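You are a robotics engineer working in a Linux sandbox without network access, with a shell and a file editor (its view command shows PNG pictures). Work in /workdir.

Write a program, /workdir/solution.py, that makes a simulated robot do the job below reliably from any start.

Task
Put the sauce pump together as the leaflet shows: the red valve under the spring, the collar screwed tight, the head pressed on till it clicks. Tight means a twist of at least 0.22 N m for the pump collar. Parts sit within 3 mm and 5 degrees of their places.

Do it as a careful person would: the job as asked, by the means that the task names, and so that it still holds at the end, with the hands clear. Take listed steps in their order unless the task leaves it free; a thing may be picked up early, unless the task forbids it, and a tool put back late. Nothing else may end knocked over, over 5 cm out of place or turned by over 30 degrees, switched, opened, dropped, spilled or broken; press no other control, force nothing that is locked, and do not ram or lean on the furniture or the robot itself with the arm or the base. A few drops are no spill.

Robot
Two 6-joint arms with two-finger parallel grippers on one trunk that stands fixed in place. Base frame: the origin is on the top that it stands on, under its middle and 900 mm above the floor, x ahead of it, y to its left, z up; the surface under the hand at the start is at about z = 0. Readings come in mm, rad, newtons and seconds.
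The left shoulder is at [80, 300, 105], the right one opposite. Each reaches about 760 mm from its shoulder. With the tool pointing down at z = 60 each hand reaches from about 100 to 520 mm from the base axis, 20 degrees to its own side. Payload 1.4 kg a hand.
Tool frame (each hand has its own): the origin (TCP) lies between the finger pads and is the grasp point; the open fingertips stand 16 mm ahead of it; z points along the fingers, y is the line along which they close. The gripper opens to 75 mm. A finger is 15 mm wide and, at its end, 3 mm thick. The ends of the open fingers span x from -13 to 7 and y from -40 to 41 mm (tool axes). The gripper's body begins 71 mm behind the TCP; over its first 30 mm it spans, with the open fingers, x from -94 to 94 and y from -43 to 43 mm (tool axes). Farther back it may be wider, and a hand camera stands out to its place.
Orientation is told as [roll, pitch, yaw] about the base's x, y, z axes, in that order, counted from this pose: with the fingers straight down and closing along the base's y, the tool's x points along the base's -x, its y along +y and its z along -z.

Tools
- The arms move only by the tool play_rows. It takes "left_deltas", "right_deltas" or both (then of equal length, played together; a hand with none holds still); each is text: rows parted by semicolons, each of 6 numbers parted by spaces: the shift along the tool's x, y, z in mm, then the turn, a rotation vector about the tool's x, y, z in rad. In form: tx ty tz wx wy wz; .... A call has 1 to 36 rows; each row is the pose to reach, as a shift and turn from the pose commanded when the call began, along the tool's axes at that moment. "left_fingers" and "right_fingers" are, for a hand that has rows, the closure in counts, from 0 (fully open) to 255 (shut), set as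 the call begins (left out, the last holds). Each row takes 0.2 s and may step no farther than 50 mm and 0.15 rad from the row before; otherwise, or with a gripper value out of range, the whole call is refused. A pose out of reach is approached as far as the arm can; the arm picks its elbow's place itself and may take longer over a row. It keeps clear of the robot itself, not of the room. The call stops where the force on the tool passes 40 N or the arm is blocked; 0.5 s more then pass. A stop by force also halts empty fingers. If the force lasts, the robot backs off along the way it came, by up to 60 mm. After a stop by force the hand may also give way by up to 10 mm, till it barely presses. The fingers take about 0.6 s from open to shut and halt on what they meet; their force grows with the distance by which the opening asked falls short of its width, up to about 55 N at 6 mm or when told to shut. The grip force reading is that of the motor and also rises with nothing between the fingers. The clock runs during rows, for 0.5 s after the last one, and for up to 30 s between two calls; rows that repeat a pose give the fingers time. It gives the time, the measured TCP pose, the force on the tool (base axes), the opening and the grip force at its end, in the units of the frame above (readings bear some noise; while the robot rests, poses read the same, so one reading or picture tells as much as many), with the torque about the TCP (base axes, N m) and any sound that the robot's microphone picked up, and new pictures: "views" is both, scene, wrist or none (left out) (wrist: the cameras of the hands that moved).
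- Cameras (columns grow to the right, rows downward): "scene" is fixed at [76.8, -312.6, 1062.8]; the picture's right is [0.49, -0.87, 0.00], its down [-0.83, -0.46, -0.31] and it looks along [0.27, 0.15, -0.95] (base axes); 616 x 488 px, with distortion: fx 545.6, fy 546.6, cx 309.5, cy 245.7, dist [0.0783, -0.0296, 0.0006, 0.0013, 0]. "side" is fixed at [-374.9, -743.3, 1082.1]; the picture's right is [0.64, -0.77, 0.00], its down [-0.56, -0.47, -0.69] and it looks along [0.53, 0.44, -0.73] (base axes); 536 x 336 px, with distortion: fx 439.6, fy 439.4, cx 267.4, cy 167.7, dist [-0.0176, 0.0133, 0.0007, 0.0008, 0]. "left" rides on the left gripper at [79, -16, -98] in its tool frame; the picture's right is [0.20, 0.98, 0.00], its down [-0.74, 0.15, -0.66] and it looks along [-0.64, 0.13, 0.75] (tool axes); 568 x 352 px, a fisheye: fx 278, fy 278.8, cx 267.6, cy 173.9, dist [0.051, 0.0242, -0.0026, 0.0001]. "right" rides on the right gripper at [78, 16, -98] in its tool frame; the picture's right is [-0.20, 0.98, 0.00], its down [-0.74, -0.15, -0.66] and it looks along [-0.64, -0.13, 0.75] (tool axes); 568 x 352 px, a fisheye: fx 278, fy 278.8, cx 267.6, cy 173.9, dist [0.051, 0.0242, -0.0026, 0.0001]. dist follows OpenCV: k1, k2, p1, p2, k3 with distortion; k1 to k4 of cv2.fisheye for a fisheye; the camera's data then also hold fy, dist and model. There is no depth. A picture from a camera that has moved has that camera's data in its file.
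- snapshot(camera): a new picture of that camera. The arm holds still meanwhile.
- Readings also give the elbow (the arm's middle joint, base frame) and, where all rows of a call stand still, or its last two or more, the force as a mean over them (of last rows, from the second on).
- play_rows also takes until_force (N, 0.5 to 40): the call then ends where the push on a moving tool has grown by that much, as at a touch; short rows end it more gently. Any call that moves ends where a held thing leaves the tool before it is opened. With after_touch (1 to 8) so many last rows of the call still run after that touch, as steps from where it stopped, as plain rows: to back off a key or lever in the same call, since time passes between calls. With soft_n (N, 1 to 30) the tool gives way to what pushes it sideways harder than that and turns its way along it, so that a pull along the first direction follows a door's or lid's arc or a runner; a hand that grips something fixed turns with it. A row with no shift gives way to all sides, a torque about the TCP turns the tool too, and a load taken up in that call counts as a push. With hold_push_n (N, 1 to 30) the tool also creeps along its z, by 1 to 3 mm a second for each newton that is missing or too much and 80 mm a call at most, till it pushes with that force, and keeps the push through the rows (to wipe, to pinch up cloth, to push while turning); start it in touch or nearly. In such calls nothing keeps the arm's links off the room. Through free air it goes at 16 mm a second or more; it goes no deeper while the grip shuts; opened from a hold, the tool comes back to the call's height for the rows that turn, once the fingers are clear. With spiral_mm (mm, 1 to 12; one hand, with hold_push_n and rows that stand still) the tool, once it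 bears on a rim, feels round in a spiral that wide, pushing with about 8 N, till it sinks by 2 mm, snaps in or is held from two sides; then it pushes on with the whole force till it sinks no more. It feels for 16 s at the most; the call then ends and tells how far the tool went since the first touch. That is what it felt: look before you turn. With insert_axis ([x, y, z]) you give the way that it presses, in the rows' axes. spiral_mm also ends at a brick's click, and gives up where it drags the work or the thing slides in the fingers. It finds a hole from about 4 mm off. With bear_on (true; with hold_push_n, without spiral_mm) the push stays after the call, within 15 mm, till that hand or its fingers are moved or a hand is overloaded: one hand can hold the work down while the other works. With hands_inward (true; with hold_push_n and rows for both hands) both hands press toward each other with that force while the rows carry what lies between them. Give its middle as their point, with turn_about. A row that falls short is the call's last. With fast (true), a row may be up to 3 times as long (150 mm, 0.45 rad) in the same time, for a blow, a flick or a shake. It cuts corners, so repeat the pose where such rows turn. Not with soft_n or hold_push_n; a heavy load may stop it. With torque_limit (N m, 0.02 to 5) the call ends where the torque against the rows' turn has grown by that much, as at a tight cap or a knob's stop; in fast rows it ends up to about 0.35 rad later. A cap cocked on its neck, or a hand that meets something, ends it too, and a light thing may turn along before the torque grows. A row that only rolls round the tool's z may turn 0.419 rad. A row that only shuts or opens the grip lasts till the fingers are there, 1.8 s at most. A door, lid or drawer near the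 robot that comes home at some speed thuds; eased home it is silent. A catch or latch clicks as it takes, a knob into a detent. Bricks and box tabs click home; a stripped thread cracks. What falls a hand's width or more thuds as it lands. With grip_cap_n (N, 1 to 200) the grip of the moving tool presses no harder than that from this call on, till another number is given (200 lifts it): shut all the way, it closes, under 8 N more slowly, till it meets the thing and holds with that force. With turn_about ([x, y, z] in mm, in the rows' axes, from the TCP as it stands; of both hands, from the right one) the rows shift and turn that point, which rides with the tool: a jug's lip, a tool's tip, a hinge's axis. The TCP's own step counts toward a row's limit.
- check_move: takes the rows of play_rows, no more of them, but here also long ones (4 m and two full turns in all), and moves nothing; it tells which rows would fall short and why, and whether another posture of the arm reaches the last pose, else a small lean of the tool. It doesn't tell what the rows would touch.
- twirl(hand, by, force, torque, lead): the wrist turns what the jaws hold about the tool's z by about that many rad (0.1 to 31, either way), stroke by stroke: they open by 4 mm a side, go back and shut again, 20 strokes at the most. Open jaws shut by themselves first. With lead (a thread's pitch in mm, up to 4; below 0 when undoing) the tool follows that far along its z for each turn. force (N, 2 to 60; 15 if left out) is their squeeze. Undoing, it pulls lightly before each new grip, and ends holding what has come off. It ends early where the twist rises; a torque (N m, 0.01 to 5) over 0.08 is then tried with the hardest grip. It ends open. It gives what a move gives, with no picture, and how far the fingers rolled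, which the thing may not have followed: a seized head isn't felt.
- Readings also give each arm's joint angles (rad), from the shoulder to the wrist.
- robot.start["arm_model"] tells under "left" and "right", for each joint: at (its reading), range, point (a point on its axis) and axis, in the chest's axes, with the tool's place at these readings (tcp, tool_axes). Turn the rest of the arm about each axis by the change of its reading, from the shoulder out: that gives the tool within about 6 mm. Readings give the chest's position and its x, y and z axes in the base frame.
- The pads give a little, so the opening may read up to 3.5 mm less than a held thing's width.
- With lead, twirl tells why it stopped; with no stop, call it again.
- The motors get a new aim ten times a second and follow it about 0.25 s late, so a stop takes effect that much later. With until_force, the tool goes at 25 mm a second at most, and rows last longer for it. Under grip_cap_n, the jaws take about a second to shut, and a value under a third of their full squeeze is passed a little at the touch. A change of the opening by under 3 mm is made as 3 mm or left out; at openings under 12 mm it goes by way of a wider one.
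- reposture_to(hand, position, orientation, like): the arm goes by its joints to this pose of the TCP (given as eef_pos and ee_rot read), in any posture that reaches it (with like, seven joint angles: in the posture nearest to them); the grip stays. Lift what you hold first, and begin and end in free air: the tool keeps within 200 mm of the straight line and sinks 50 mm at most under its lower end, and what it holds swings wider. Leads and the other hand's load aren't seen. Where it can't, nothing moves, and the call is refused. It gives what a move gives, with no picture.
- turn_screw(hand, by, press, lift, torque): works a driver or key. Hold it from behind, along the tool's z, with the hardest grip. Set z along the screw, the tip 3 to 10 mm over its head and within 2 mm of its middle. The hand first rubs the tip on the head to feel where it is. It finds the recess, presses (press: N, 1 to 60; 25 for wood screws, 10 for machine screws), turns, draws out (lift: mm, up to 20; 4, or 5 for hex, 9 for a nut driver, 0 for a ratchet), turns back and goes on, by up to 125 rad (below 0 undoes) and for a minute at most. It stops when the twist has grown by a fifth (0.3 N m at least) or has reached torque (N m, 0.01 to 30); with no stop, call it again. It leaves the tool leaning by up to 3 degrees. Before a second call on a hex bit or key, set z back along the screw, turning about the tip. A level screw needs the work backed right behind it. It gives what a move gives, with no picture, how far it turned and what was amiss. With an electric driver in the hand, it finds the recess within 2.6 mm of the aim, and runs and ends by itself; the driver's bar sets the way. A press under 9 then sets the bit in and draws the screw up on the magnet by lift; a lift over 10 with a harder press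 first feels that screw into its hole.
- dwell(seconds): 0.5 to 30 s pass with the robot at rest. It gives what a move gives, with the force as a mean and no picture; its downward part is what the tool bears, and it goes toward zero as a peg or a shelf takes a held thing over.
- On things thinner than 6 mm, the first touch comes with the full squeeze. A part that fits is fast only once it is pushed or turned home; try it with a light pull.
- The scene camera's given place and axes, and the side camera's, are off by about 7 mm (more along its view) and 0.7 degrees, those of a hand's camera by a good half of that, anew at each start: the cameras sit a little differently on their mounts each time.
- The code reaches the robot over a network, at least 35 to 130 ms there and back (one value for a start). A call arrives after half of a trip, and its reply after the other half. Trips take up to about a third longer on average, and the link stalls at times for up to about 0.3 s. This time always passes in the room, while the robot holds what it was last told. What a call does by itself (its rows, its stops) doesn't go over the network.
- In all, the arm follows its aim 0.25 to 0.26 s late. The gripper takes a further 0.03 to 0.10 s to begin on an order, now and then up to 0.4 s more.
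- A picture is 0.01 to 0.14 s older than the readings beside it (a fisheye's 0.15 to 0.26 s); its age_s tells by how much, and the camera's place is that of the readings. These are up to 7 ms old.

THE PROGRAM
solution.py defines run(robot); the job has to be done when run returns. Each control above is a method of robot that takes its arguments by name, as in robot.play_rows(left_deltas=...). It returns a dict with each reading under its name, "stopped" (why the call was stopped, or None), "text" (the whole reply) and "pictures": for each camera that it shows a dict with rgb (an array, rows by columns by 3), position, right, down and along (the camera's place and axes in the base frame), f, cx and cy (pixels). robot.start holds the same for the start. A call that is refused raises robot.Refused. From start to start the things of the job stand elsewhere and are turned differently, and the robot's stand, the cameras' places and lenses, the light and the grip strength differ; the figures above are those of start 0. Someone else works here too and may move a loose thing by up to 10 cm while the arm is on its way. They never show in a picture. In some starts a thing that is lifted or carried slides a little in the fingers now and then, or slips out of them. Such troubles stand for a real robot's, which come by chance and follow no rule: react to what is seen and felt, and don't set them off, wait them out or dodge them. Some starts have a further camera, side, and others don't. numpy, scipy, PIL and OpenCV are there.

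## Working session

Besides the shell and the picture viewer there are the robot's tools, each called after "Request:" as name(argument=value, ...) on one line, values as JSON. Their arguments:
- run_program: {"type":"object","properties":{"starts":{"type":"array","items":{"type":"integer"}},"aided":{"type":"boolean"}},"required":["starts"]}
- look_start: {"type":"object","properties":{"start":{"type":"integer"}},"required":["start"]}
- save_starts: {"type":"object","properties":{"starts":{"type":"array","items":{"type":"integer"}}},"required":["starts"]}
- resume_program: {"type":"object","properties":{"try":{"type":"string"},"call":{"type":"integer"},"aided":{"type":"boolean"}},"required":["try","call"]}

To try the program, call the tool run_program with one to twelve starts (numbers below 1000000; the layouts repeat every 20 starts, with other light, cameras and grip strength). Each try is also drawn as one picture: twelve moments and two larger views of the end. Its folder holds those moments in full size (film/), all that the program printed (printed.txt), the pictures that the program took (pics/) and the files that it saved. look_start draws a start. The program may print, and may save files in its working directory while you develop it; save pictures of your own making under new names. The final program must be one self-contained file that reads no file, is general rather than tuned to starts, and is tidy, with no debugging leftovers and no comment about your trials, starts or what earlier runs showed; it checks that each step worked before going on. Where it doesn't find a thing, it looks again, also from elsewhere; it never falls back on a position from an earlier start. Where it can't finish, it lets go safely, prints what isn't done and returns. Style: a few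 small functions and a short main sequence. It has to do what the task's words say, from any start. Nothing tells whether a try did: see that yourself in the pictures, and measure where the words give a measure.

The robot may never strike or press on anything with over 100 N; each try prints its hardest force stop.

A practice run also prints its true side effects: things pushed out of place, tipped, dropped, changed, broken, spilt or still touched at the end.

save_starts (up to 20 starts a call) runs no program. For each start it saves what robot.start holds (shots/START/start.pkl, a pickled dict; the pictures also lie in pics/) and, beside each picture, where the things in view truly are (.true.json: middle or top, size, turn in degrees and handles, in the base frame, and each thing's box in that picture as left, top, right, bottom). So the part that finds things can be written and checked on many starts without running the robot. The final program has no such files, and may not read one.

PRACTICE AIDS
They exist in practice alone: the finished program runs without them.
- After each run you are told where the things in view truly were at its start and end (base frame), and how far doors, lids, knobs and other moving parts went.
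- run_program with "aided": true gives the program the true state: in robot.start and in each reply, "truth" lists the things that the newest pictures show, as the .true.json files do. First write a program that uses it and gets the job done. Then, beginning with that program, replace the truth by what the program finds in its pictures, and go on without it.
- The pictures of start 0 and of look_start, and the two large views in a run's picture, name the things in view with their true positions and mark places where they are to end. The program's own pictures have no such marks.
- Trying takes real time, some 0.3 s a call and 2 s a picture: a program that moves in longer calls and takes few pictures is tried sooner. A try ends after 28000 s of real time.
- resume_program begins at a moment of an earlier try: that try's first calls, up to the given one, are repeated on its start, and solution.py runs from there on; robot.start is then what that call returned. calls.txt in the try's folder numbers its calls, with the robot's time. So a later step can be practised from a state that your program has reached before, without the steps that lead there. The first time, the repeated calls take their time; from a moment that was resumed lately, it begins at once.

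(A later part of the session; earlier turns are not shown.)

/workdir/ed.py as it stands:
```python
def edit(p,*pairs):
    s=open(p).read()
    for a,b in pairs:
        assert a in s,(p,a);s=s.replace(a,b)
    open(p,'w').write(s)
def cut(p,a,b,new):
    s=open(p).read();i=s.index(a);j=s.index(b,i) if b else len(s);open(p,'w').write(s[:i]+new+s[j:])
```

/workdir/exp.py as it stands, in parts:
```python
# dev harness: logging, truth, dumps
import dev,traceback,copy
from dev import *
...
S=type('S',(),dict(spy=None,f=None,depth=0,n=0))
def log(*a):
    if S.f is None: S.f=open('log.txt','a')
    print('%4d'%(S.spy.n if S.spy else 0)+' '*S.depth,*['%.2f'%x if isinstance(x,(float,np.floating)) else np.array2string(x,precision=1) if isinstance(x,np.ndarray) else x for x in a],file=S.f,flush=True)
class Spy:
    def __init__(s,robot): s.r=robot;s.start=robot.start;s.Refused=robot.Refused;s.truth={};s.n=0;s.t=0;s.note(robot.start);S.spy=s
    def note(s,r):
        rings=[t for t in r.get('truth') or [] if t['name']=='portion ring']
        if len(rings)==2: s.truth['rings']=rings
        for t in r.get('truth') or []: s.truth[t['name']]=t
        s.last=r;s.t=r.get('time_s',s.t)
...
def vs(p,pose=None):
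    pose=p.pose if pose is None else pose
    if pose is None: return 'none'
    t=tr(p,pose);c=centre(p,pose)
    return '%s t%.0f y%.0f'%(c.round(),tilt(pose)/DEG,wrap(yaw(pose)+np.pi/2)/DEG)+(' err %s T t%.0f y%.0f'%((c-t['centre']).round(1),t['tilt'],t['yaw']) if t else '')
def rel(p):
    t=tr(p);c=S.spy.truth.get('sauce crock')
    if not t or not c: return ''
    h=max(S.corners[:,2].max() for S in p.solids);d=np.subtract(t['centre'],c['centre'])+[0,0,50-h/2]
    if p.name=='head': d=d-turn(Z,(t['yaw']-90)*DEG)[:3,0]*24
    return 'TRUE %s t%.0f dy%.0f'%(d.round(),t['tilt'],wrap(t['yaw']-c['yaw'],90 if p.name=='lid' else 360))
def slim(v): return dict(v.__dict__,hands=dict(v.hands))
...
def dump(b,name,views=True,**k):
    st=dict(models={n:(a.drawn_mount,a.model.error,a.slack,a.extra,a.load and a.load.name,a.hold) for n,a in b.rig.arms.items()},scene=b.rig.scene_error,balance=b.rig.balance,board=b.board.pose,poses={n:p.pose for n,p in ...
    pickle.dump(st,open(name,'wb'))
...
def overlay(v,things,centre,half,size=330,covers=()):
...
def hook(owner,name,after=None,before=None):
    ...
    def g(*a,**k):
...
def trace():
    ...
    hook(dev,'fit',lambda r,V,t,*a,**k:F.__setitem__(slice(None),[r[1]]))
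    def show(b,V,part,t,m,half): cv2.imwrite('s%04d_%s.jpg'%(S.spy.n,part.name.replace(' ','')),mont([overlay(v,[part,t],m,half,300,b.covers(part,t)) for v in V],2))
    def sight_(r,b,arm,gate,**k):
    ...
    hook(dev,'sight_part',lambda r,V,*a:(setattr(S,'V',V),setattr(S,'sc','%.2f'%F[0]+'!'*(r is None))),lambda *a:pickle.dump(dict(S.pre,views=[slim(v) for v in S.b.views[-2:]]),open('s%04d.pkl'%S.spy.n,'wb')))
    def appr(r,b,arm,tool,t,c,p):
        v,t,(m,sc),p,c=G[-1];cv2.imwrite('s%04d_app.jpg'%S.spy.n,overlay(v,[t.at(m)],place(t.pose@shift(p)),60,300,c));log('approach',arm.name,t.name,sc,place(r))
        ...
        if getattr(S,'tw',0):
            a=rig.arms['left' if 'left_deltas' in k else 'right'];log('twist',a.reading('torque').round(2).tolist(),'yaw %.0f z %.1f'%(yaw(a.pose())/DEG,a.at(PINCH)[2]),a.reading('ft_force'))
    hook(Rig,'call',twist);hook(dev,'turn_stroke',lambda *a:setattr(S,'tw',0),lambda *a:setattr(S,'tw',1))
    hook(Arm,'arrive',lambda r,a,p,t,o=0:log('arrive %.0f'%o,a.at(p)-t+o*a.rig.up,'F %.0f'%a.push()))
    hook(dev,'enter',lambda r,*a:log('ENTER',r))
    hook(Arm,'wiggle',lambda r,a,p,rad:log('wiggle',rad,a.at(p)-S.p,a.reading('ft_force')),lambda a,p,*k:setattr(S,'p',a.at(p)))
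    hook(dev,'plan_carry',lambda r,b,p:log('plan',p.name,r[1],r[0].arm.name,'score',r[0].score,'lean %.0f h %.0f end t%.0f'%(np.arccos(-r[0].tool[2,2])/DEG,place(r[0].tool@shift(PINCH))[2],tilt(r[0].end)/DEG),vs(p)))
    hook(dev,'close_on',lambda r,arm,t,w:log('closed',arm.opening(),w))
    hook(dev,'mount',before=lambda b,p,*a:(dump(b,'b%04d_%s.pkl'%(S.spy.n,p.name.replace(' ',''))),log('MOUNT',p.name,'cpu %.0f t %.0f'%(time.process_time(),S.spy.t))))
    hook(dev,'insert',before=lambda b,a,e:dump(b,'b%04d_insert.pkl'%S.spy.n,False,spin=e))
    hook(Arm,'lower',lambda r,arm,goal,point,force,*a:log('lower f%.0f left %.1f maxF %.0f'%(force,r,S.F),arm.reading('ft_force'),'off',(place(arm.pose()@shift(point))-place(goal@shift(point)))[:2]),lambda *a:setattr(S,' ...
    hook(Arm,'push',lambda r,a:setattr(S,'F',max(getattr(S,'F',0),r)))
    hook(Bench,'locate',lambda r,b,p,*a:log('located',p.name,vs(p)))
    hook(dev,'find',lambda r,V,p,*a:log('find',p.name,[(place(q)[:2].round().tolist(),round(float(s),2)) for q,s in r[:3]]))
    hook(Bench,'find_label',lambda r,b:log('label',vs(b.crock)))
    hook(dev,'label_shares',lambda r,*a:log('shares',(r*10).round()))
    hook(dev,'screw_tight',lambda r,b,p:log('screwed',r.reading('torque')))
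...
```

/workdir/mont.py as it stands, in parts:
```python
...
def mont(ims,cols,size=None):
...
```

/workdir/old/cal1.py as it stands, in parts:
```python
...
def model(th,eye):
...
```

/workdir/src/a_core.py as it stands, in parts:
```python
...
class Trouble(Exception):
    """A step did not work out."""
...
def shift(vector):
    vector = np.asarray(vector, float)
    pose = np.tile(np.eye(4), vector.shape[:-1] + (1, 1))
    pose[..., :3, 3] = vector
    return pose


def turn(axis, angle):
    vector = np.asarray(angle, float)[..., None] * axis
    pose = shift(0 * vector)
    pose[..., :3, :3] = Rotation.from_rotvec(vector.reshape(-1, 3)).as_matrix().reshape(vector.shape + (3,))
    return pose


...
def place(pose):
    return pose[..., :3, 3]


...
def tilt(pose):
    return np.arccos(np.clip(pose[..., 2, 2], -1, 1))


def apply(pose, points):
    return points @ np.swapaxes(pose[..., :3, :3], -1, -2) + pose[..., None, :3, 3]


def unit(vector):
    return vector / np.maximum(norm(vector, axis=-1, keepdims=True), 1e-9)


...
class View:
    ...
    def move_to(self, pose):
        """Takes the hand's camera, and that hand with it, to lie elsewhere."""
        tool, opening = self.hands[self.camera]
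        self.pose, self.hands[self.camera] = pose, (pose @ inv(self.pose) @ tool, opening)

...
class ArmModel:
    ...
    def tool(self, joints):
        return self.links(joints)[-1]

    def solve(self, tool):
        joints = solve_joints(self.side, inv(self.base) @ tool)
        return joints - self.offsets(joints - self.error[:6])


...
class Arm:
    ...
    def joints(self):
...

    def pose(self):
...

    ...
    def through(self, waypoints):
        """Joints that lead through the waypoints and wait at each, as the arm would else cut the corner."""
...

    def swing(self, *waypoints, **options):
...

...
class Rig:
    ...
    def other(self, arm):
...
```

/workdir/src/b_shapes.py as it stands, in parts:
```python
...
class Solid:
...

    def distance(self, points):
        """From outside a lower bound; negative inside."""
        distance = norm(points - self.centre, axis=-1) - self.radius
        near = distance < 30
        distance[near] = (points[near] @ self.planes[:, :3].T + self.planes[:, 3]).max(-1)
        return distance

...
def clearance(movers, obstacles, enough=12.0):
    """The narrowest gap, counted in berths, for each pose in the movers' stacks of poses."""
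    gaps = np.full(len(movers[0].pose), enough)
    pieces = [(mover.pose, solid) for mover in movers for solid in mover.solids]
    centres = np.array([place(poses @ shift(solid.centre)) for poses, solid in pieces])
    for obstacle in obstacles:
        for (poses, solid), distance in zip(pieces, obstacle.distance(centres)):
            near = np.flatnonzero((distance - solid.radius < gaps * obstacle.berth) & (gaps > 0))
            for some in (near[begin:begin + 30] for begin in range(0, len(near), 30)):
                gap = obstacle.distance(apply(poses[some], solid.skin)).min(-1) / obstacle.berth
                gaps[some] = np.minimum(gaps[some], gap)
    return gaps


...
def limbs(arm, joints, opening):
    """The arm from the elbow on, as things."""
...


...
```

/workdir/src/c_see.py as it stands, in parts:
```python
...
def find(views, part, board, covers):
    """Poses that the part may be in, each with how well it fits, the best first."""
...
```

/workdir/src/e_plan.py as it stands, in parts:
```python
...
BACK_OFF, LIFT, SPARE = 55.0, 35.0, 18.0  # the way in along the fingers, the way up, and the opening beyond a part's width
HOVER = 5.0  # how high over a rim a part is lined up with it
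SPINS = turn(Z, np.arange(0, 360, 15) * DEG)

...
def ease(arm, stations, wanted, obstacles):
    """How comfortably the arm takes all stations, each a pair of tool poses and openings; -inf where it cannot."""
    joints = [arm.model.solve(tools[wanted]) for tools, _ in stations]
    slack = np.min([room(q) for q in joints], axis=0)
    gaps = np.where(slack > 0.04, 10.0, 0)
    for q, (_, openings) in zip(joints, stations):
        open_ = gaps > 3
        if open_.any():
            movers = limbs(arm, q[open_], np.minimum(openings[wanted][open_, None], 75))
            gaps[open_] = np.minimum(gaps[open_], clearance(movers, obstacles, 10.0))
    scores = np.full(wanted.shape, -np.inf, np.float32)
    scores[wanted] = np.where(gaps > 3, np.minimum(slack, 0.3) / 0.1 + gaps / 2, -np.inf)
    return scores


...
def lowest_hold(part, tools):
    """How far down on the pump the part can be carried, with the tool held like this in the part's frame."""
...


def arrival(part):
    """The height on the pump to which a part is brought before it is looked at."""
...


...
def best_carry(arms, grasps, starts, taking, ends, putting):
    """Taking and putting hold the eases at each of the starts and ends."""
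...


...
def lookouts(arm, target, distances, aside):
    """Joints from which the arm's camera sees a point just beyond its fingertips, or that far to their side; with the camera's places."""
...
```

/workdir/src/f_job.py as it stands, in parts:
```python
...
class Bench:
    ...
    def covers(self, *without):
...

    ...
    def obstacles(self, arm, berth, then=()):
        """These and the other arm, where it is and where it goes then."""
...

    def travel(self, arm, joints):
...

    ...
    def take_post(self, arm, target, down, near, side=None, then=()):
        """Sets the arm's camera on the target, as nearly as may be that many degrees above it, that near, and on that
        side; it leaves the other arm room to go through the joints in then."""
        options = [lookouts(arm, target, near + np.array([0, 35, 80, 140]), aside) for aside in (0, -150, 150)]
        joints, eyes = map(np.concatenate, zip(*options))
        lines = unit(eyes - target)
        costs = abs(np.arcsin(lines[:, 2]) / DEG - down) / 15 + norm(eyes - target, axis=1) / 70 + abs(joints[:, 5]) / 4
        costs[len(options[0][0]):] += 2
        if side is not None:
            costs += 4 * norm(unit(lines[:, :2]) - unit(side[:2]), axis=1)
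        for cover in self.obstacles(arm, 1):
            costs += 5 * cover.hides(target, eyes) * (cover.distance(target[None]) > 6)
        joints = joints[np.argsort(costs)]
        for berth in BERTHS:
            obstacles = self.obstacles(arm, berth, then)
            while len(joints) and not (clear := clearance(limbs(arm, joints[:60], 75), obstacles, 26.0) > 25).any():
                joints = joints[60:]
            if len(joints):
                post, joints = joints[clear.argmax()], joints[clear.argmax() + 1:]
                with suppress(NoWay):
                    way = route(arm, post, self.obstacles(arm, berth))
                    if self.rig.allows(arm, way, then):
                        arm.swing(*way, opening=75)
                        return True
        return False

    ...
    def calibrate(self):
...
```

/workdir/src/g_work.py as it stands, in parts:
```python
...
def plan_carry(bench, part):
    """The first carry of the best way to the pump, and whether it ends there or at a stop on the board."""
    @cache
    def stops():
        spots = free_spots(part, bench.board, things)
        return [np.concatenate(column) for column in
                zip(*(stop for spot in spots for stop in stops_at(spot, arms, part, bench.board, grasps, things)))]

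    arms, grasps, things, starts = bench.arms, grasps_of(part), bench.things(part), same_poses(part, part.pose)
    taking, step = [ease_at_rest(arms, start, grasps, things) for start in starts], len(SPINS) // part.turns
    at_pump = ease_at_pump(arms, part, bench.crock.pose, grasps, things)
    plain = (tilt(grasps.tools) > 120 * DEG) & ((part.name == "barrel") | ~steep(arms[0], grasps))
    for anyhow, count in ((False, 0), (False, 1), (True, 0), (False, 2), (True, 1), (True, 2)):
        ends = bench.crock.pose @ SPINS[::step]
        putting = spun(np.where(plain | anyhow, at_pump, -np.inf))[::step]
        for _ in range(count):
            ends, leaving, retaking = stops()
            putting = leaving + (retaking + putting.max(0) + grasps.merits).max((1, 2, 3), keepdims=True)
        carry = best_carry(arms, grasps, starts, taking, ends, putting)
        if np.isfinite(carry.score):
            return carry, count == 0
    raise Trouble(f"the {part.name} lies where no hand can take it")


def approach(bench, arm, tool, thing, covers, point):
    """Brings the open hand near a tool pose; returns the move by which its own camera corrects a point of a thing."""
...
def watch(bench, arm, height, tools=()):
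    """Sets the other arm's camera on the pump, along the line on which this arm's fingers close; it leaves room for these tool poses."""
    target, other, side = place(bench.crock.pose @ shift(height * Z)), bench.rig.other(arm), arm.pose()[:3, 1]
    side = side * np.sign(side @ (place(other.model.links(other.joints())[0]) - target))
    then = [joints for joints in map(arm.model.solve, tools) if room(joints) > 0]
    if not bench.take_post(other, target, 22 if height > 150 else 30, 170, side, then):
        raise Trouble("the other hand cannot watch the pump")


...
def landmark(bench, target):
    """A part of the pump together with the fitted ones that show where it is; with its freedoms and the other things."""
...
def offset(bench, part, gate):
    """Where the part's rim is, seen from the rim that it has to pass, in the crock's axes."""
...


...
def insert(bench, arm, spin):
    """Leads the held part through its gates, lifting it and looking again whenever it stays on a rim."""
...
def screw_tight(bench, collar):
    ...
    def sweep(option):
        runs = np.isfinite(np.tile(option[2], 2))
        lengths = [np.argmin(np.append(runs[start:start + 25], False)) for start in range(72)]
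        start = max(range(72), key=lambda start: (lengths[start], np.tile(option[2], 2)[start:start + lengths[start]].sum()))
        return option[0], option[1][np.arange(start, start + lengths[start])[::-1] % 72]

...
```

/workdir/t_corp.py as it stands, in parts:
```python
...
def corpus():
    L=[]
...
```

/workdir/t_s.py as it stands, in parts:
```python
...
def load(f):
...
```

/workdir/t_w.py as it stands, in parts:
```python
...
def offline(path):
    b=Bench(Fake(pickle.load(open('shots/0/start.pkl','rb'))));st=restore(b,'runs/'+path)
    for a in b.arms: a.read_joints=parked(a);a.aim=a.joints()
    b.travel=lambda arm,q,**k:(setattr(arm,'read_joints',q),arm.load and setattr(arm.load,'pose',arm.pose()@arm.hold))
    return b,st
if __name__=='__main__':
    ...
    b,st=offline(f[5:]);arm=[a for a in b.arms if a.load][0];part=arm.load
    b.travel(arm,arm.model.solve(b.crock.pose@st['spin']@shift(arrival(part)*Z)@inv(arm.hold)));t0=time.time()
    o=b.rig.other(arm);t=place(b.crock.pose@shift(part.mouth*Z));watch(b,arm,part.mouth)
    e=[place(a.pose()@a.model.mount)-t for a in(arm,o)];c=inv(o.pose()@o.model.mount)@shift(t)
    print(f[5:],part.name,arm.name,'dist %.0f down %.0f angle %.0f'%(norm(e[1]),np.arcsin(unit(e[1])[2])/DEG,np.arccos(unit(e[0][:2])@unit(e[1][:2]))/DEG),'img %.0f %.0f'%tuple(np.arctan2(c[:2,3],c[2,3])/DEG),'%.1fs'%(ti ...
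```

```bash
cd /workdir && cat > p1.py <<'E'
from ed import *
edit('src/b_shapes.py',('& (gaps > 0))','& (gaps > -5))'))
edit('src/e_plan.py',('''    """How comfortably the arm takes all stations, each a pair of tool poses and openings; -inf where it cannot."""''',
'''    """How comfortably the arm takes all stations, each a pair of tool poses and openings; -inf where it cannot,
    and far below zero where it might graze something."""'''),
('gaps = np.where(slack > 0.04, 10.0, 0)','gaps = np.where(slack > 0.04, 10.0, -9)'),('open_ = gaps > 3','open_ = gaps > -3'),
('np.where(gaps > 3, np.minimum(slack, 0.3) / 0.1 + gaps / 2, -np.inf)','np.where(gaps > -3, np.minimum(slack, 0.3) / 0.1 + gaps / 2 + GRAZING * (gaps < 3) * (1.3 - gaps / 20), -np.inf)'),
('''SPINS = turn(''','''GRAZING = -100
SPINS = turn('''))
edit('src/g_work.py',('''        carry = best_carry(arms, grasps, starts, taking, ends, putting)
        if np.isfinite(carry.score):
            return carry, count == 0
    raise Trouble(f"the {part.name} lies where no hand can take it")
''','''        plans.append((best_carry(arms, grasps, starts, taking, ends, putting), count == 0))
        if plans[-1][0].score > GRAZING / 2 + min(0, np.max(taking)):
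            break
    if not np.isfinite(plans[-1][0].score):
        raise Trouble(f"the {part.name} lies where no hand can take it")
    return plans[-1]
'''),('''    plain = (tilt''','''    plans, plain = [], (tilt'''),
('''        runs = np.isfinite(np.tile(option[2], 2))''','''        runs = np.tile(option[2], 2) > GRAZING / 2'''))
edit('src/g_work.py',('''        plans.append((best_carry(arms, grasps, starts, taking, ends, putting), count == 0))
        if plans[-1][0].score > GRAZING / 2 + min(0, np.max(taking)):
            break
    if not np.isfinite(plans[-1][0].score):
        raise Trouble(f"the {part.name} lies where no hand can take it")
    return plans[-1]
''','''        carry = best_carry(arms, grasps, starts, taking, ends, putting)
        if carry.score > GRAZING / 2 + min(0, np.max(taking + grasps.merits)):
            break
    if not np.isfinite(carry.score):
        raise Trouble(f"the {part.name} lies where no hand can take it")
    return carry, count == 0
'''),('    plans, plain = [], (tilt','    plain = (tilt'))
edit('exp.py',("'cpu %.0f t %.0f'%(time.process_time(),S.spy.t)","'cpu %.0f t %.0f mem %d'%(time.process_time(),S.spy.t,resource.getrusage(0).ru_maxrss/1000)"),("import dev,traceback,copy","import dev,traceback,copy,resource"))
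cut('exp.py',"    def show(b,V,part,t,m,half)","    def appr(",'''    def show(b,part,target,c,half):
        m,_,cov=landmark(b,target);V=b.views[-2:];p0=V[1].pose;V[1].move_to(S.cam)
        cv2.imwrite('s%04d_%s.jpg'%(S.spy.n,part.name.replace(' ','')),mont([overlay(v,[part,m],c,half,300,[x for x in cov if x is not part]) for v in V],2));V[1].move_to(p0)
    def scs(): return ' '.join('%.2f/%.2f'%(r[0][1],r[1][1]) for r in S.R)
    def sight_(r,b,arm,gate,**k):
        part=arm.load;t=b.parts[gate.target];h=gate.other;c=place(t.pose@shift(h*Z));show(b,part,t,c+5*Z,80 if part.name=='lid' else 46);p=shift(gate.own*Z)
        log('sight',t.name,scs(),'at',offset(b,part,gate),'t%.1f'%(tilt(inv(b.crock.pose)@part.pose)/DEG),'y%.1f'%(yaw(inv(b.crock.pose)@part.pose)/DEG) if part.turns<24 else '','dp',place(part.pose@p)-place(S.pre['poses'][part.name]@p),'dt',c-place(S.pre['poses'][t.name]@shift(h*Z)),rel(part),'tt%.1f'%(tilt(t.pose)/DEG)+rel(t)[4:] if t.name=='plunger' else 'L'+rel(b.parts['lid'])[4:] if k else '')
    def inspect_(r,b,arm,part):
        t=b.parts[part.gates[-1].target];show(b,part,t,place(b.crock.pose@shift((part.seat+part.length+110)/2*Z)),75);L=inv(b.crock.pose)@part.pose
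        log('INSPECT',scs(),place(L),'t%.1f y%.1f'%(tilt(L)/DEG,yaw(L)/DEG),rel(part),'L'+rel(b.parts['lid'])[4:],'crock',vs(b.crock)[-42:])
    def presight(b,arm,gate,**k): S.pre=dict(poses={n:p.pose for n,p in b.parts.items()},hold=arm.hold,fitted=[p.name for p in b.fitted],part=(arm.load or gate).name,gate=arm.load and arm.load.gates.index(gate),k=k);S.b=b;S.R=[]
    hook(dev,'sight',sight_,presight);hook(dev,'inspect',inspect_,presight)
    hook(dev,'fit_pair',lambda r,*a,**k:S.R.append(r))
    hook(dev,'both_views',lambda r,*a:pickle.dump(dict(S.pre,views=[slim(v) for v in r]),open('s%04d.pkl'%S.spy.n,'wb')))
    hook(View,'move_to',before=lambda v,p:setattr(S,'cam',v.pose))
    def watch_(r,b,arm,h,*a):
        t=place(b.crock.pose@shift(h*Z));o=b.rig.other(arm);e=place(o.pose()@o.model.mount)-t
        log('watch d%.0f down %.0f off-y %.0f'%(norm(e),np.arcsin(unit(e)[2])/DEG,np.arccos(abs(unit(e[:2])@unit(arm.pose()[:2,1])))/DEG))
    hook(dev,'watch',watch_)
    hook(Rig,'allows',lambda r,rig,arm,*a:r or log('NOT ALLOWED',arm.name,S.spy.last.get('text','')[:170]))
    hook(Bench,'find_pump',lambda r,b:log('pump',vs(b.crock)))
''')
edit('exp.py',("def note(s,r):\n","def note(s,r):\n        if 'left_eef_pos' not in r and not r.get('pictures'): s.last=dict(r,truth=s.last.get('truth'));return\n"))
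cut('t_w.py',"    b.travel=lambda","    return b,st","""    def swing(a,*w,**k):
        a.read_joints=w[-1]+a.slack;a.aim=a.joints();a.n=len(a.through(w))
        if a.load: a.load.pose=a.pose()@a.hold
    Arm.swing=swing;b.rig.robot.check_move=lambda **k:dict(text='every row is in reach' if all(v.count(';')<36 for v in k.values()) else 1/0)
""")
cut('t_w.py',"    b.travel(arm,arm.model","    e=[","""    t0=time.time();high,low=(b.crock.pose@st['spin']@shift(h*Z)@inv(arm.hold) for h in(arrival(part),lowest_hold(part,inv(arm.hold))))
    b.travel(arm,arm.model.solve(high));t1=time.time()
    o=b.rig.other(arm);t=place(b.crock.pose@shift(part.mouth*Z));watch(b,arm,part.mouth,[shift(-20*Z)@low,low@shift(-BACK_OFF*Z)])
""")
edit('t_w.py',("np.arccos(unit(e[0][:2])@unit(e[1][:2]))/DEG","np.arccos(abs(unit(arm.pose()[:2,1])@unit(e[1][:2])))/DEG"),("'%.1fs'%(time.time()-t0)","'%.1fs %.1fs'%(t1-t0,time.time()-t1)"))
E
PYTHONPATH=. python p1.py; python t_w.py runs/042_*/b*_insert.pkl 2>&1 | cut -c1-150
```

```text
042_start123/b0080_insert.pkl lid right dist 310 down 10 angle 2 img 0 -13 0.2s 0.2s
042_start123/b0113_insert.pkl barrel right dist 310 down 22 angle 5 img 0 -13 0.1s 0.6s
042_start124/b0070_insert.pkl lid right dist 310 down 11 angle 1 img 1 -14 0.1s 0.3s
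042_start126/b0062_insert.pkl lid right dist 310 down 14 angle 6 img -0 -16 0.1s 0.5s
042_start126/b0095_insert.pkl barrel right dist 310 down 14 angle 9 img -0 -16 0.1s 0.6s
042_start126/b0384_insert.pkl valve right dist 310 down 24 angle 1 img -0 -16 0.1s 0.4s
042_start126/b0425_insert.pkl spring right dist 310 down 24 angle 1 img -0 -16 0.0s 0.4s
042_start126/b0540_insert.pkl plunger right dist 310 down 29 angle 6 img -0 -16 0.1s 0.4s
042_start126/b0592_insert.pkl collar right dist 310 down 24 angle 2 img -0 -16 0.1s 0.2s
042_start126/b0743_insert.pkl first ring right dist 310 down 4 angle 9 img -0 -16 0.1s 0.4s
042_start128/b0067_insert.pkl lid right dist 310 down 12 angle 2 img 1 -13 0.1s 0.4s
042_start133/b0075_insert.pkl lid right dist 310 down 13 angle 4 img -0 -15 0.1s 0.1s
042_start133/b0110_insert.pkl barrel left dist 310 down 17 angle 0 img 0 -13 0.1s 0.2s
042_start136/b0078_insert.pkl lid right dist 310 down 12 angle 2 img -0 -12 0.1s 0.7s
042_start139/b0066_insert.pkl lid left dist 310 down 9 angle 11 img 0 -13 0.1s 0.1s
042_start139/b0104_insert.pkl barrel right dist 250 down 19 angle 48 img -1 -14 0.1s 0.4s
042_start139/b0189_insert.pkl valve left dist 310 down 27 angle 9 img 0 -13 0.1s 0.2s
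042_start139/b0227_insert.pkl spring right dist 310 down 28 angle 5 img -1 -14 0.0s 0.3s
042_start139/b0301_insert.pkl spring right dist 310 down 28 angle 5 img -1 -14 0.0s 0.3s
042_start139/b0394_insert.pkl plunger left dist 310 down 27 angle 3 img 0 -13 0.1s 0.2s
042_start139/b0446_insert.pkl collar left dist 310 down 27 angle 24 img 0 -13 0.1s 0.2s
042_start139/b0617_insert.pkl first ring left dist 310 down 17 angle 3 img 0 -13 0.1s 0.1s
042_start139/b0699_insert.pkl second ring left dist 310 down 18 angle 12 img 0 -13 0.1s 0.2s
042_start139/b0749_insert.pkl head right dist 310 down 28 angle 29 img -1 -14 0.1s 0.2s
```

```bash
cd /workdir && cat > t_x.py <<'E'
from exp import *
from t_w import offline
m=lambda s:print(s,resource.getrusage(0).ru_maxrss//1000,'MB cpu %.0f'%time.process_time())
m('import');b,st=offline('042_start128/b0061_lid.pkl');m('load')
calibrate(b.rig,b.views[:17],b.board);m('calib')
for n in('crock','lid','barrel','head','spring'): p=b.parts[n];r=find(b.views,p,b.board,b.covers(p));m(n)
b,st=offline('042_start128/b0097_barrel.pkl');p=b.parts['barrel']
for k in range(3):
    c,ok=plan_carry(b,p);print(c.arm.name,c.score,ok,'lean %.0f h %.0f end t%.0f'%(np.arccos(-c.tool[2,2])/DEG,place(c.tool@shift(PINCH))[2],tilt(c.end)/DEG));m('plan')
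    if ok: break
    p.pose=c.end
E
python t_x.py
```

```text
import 83 MB cpu 0
load 105 MB cpu 0
calib 219 MB cpu 8
crock 219 MB cpu 17
lid 219 MB cpu 26
barrel 219 MB cpu 42
head 219 MB cpu 46
spring 219 MB cpu 49
right -106.19996 False lean 105 h 14 end t90
plan 294 MB cpu 61
right 12.100266 True lean 55 h 95 end t0
plan 294 MB cpu 62
```

```bash
cd /workdir && cat > t_x.py <<'E'
from exp import *
from t_w import offline
for f in('042_start126/b0425_insert.pkl','042_start139/b0617_insert.pkl','042_start139/b0394_insert.pkl'):
    b,st=offline(f);arm=[a for a in b.arms if a.load][0];part=arm.load;o=b.rig.other(arm)
    high,low=(b.crock.pose@st['spin']@shift(h*Z)@inv(arm.hold) for h in(arrival(part),lowest_hold(part,inv(arm.hold))))
    b.travel(arm,arm.model.solve(high));t=place(b.crock.pose@shift(part.mouth*Z));then=[arm.model.solve(x) for x in(shift(-20*Z)@low,low@shift(-BACK_OFF*Z))]
    side=arm.pose()[:3,1];side=side*np.sign(side@([80,300*o.side,0]-t));T=b.obstacles(o,1,then);print(f)
    for d in(170,205,250,280):
      for aside in(0,150):
        q,e=map(np.concatenate,zip(*[lookouts(o,t,np.array([d]),a) for a in{aside,-aside}]));l=unit(e-t);ok=(unit(l[:,:2])@unit(side[:2])>.94)&(abs(np.arcsin(l[:,2])/DEG-27)<16);q=q[ok]
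        if not len(q): print(d,aside,'none');continue
        M=limbs(o,q,75);G=np.array([[clearance([m],[x],60.)*x.berth for x in T] for m in M]);g=(G/np.array([x.berth for x in T])[:,None]).min((0,1));i=g.argmax();m,k=np.unravel_index((G[:,:,i]/[x.berth for x in T]).argmin(),G.shape[:2])
        print(d,aside,len(q),'best %.0f'%g[i],M[m].name,T[k].name,k-len(T),'down %.0f'%(np.arcsin(l[ok][i,2])/DEG))
E
python t_x.py; python - <<'E'
import sys;sys.path.insert(0,'/workdir')
from t_s import *
for c in corpus()[-220::14]:
    b,V,d=load(c['f']);print(d['part'],int(norm(place(V[1].pose-b.parts[d['part']].pose))),end=', ')
E
```

```text
042_start126/b0425_insert.pkl
170 0 27 best -3 finger finger -12 down 31
170 150 31 best 16 finger lid -28 down 20
205 0 29 best 7 finger finger -12 down 20
205 150 33 best 30 finger finger -6 down 20
250 0 30 best 30 finger palm -16 down 31
250 150 35 best 36 wrist feet -30 down 15
280 0 30 best 30 forearm feet -30 down 14
280 150 34 best 49 wrist upper arm -19 down 19
042_start139/b0617_insert.pkl
170 0 37 best -8 finger body -9 down 31
170 150 48 best 26 finger palm -10 down 24
205 0 36 best 5 palm palm -16 down 17
205 150 41 best 30 finger finger -17 down 14
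250 0 30 best 30 finger finger -17 down 18
250 150 29 best 49 finger finger -17 down 20
280 0 25 best 30 finger finger -17 down 27
280 150 24 best 60 finger top -34 down 15
042_start139/b0394_insert.pkl
170 0 46 best 4 finger lid -28 down 31
170 150 86 best 25 finger lid -28 down 29
205 0 44 best 6 palm finger -17 down 17
205 150 71 best 30 finger finger -17 down 32
250 0 40 best 30 palm finger -17 down 18
250 150 57 best 43 finger finger -17 down 29
280 0 38 best 31 forearm feet -30 down 31
280 150 50 best 60 finger top -34 down 20
lid 249, lid 252, barrel 247, lid 257, barrel 362, barrel 366, spring 198, plunger 213, first ring 301, first ring 304, lid 261, barrel 240, spring 205, plunger 194, collar 279, second ring 203, 
```

```bash
cd /workdir && cat > p1.py <<'E'
from ed import *
edit('src/b_shapes.py',('''    def distance(self, points):
        """From outside a lower bound; negative inside."""
        distance = norm(points - self.centre, axis=-1) - self.radius
        near = distance < 30''','''    def distance(self, points, within):
        """Negative inside; from outside a lower bound, which is a close one within that distance."""
        distance = norm(points - self.centre, axis=-1) - self.radius
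        near = distance < within'''),
('''    def distance(self, points):
        local = apply(inv(self.pose), points)
        return np.min([solid.distance(local) for solid in self.solids], axis=0)''','''    def distance(self, points, within=30.0):
        local = apply(inv(self.pose), points)
        return np.min([solid.distance(local, within) for solid in self.solids], axis=0)'''),
('gap = obstacle.distance(apply(poses[some], solid.skin)).min(-1)','gap = obstacle.distance(apply(poses[some], solid.skin), enough * obstacle.berth).min(-1)'))
edit('src/f_job.py',('near + np.array([0, 35, 80, 140])','near + np.array([0, 30, 60, 100, 150])'),('costs[len(options[0][0]):] += 2','costs[len(options[0][0]):] += 1'))
edit('src/g_work.py',('22 if height > 150 else 30, 170, side','22 if height > 150 else 30, 190, side'))
E
PYTHONPATH=. python p1.py; python t_w.py runs/042_*/b*_insert.pkl 2>&1 | cut -c1-150
```

```text
042_start123/b0080_insert.pkl lid right dist 250 down 18 angle 4 img 0 -13 0.2s 0.2s
042_start123/b0113_insert.pkl barrel right dist 190 down 21 angle 7 img -45 -23 0.1s 0.6s
042_start124/b0070_insert.pkl lid right dist 250 down 11 angle 1 img 1 -14 0.1s 0.7s
042_start126/b0062_insert.pkl lid right dist 250 down 10 angle 3 img -0 -16 0.1s 0.6s
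042_start126/b0095_insert.pkl barrel right dist 220 down 4 angle 2 img -0 -16 0.1s 1.8s
042_start126/b0384_insert.pkl valve right dist 250 down 31 angle 3 img -0 -16 0.1s 0.5s
042_start126/b0425_insert.pkl spring right dist 250 down 31 angle 3 img -0 -16 0.0s 0.6s
042_start126/b0540_insert.pkl plunger right dist 250 down 31 angle 5 img -0 -16 0.1s 0.5s
042_start126/b0592_insert.pkl collar right dist 250 down 14 angle 3 img -0 -16 0.1s 0.3s
042_start126/b0743_insert.pkl first ring right dist 250 down 14 angle 9 img -0 -16 0.1s 0.5s
042_start128/b0067_insert.pkl lid right dist 250 down 12 angle 2 img 1 -13 0.1s 0.7s
042_start133/b0075_insert.pkl lid right dist 250 down 13 angle 4 img -0 -15 0.1s 0.1s
042_start133/b0110_insert.pkl barrel left dist 190 down 33 angle 4 img 44 -22 0.2s 0.1s
042_start136/b0078_insert.pkl lid right dist 290 down 12 angle 2 img -0 -12 0.1s 0.9s
042_start139/b0066_insert.pkl lid left dist 190 down 10 angle 6 img 44 -23 0.1s 0.1s
042_start139/b0104_insert.pkl barrel right dist 190 down 29 angle 33 img -46 -24 0.1s 0.3s
042_start139/b0189_insert.pkl valve left dist 190 down 32 angle 3 img 44 -23 0.1s 0.1s
042_start139/b0227_insert.pkl spring right dist 250 down 31 angle 6 img -1 -14 0.0s 0.2s
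042_start139/b0301_insert.pkl spring right dist 250 down 31 angle 6 img -1 -14 0.0s 0.2s
042_start139/b0394_insert.pkl plunger left dist 190 down 32 angle 0 img 44 -23 0.1s 0.1s
042_start139/b0446_insert.pkl collar left dist 190 down 24 angle 20 img 44 -23 0.1s 0.1s
042_start139/b0617_insert.pkl first ring left dist 250 down 17 angle 3 img 0 -13 0.1s 0.1s
042_start139/b0699_insert.pkl second ring left dist 190 down 24 angle 7 img 44 -23 0.1s 0.1s
042_start139/b0749_insert.pkl head right dist 190 down 23 angle 26 img -46 -24 0.1s 0.1s
```

```bash
cd /workdir; wc -l src/*.py; cat solution.py | head -60; ls runs | tail -5
```

```text
  465 src/a_core.py
  248 src/b_shapes.py
  283 src/c_see.py
  107 src/d_calib.py
  192 src/e_plan.py
  205 src/f_job.py
  356 src/g_work.py
   22 src/h_main.py
 1878 total
import sys;sys.path.insert(0,'/workdir')
from exp import *
def run(robot):
    b=Bench(Spy(robot));trace();S.until=1700;S.most=3
    try:
        b.survey()
        for p in list(b.parts.values())[1:]: dev.mount(b,p)
        log('DONE t %.0f'%S.spy.t);b.park(*b.arms)
    except BaseException: oops()
    verdict(b)
042_start133
042_start136
042_start139
043_start126
044_start126
```

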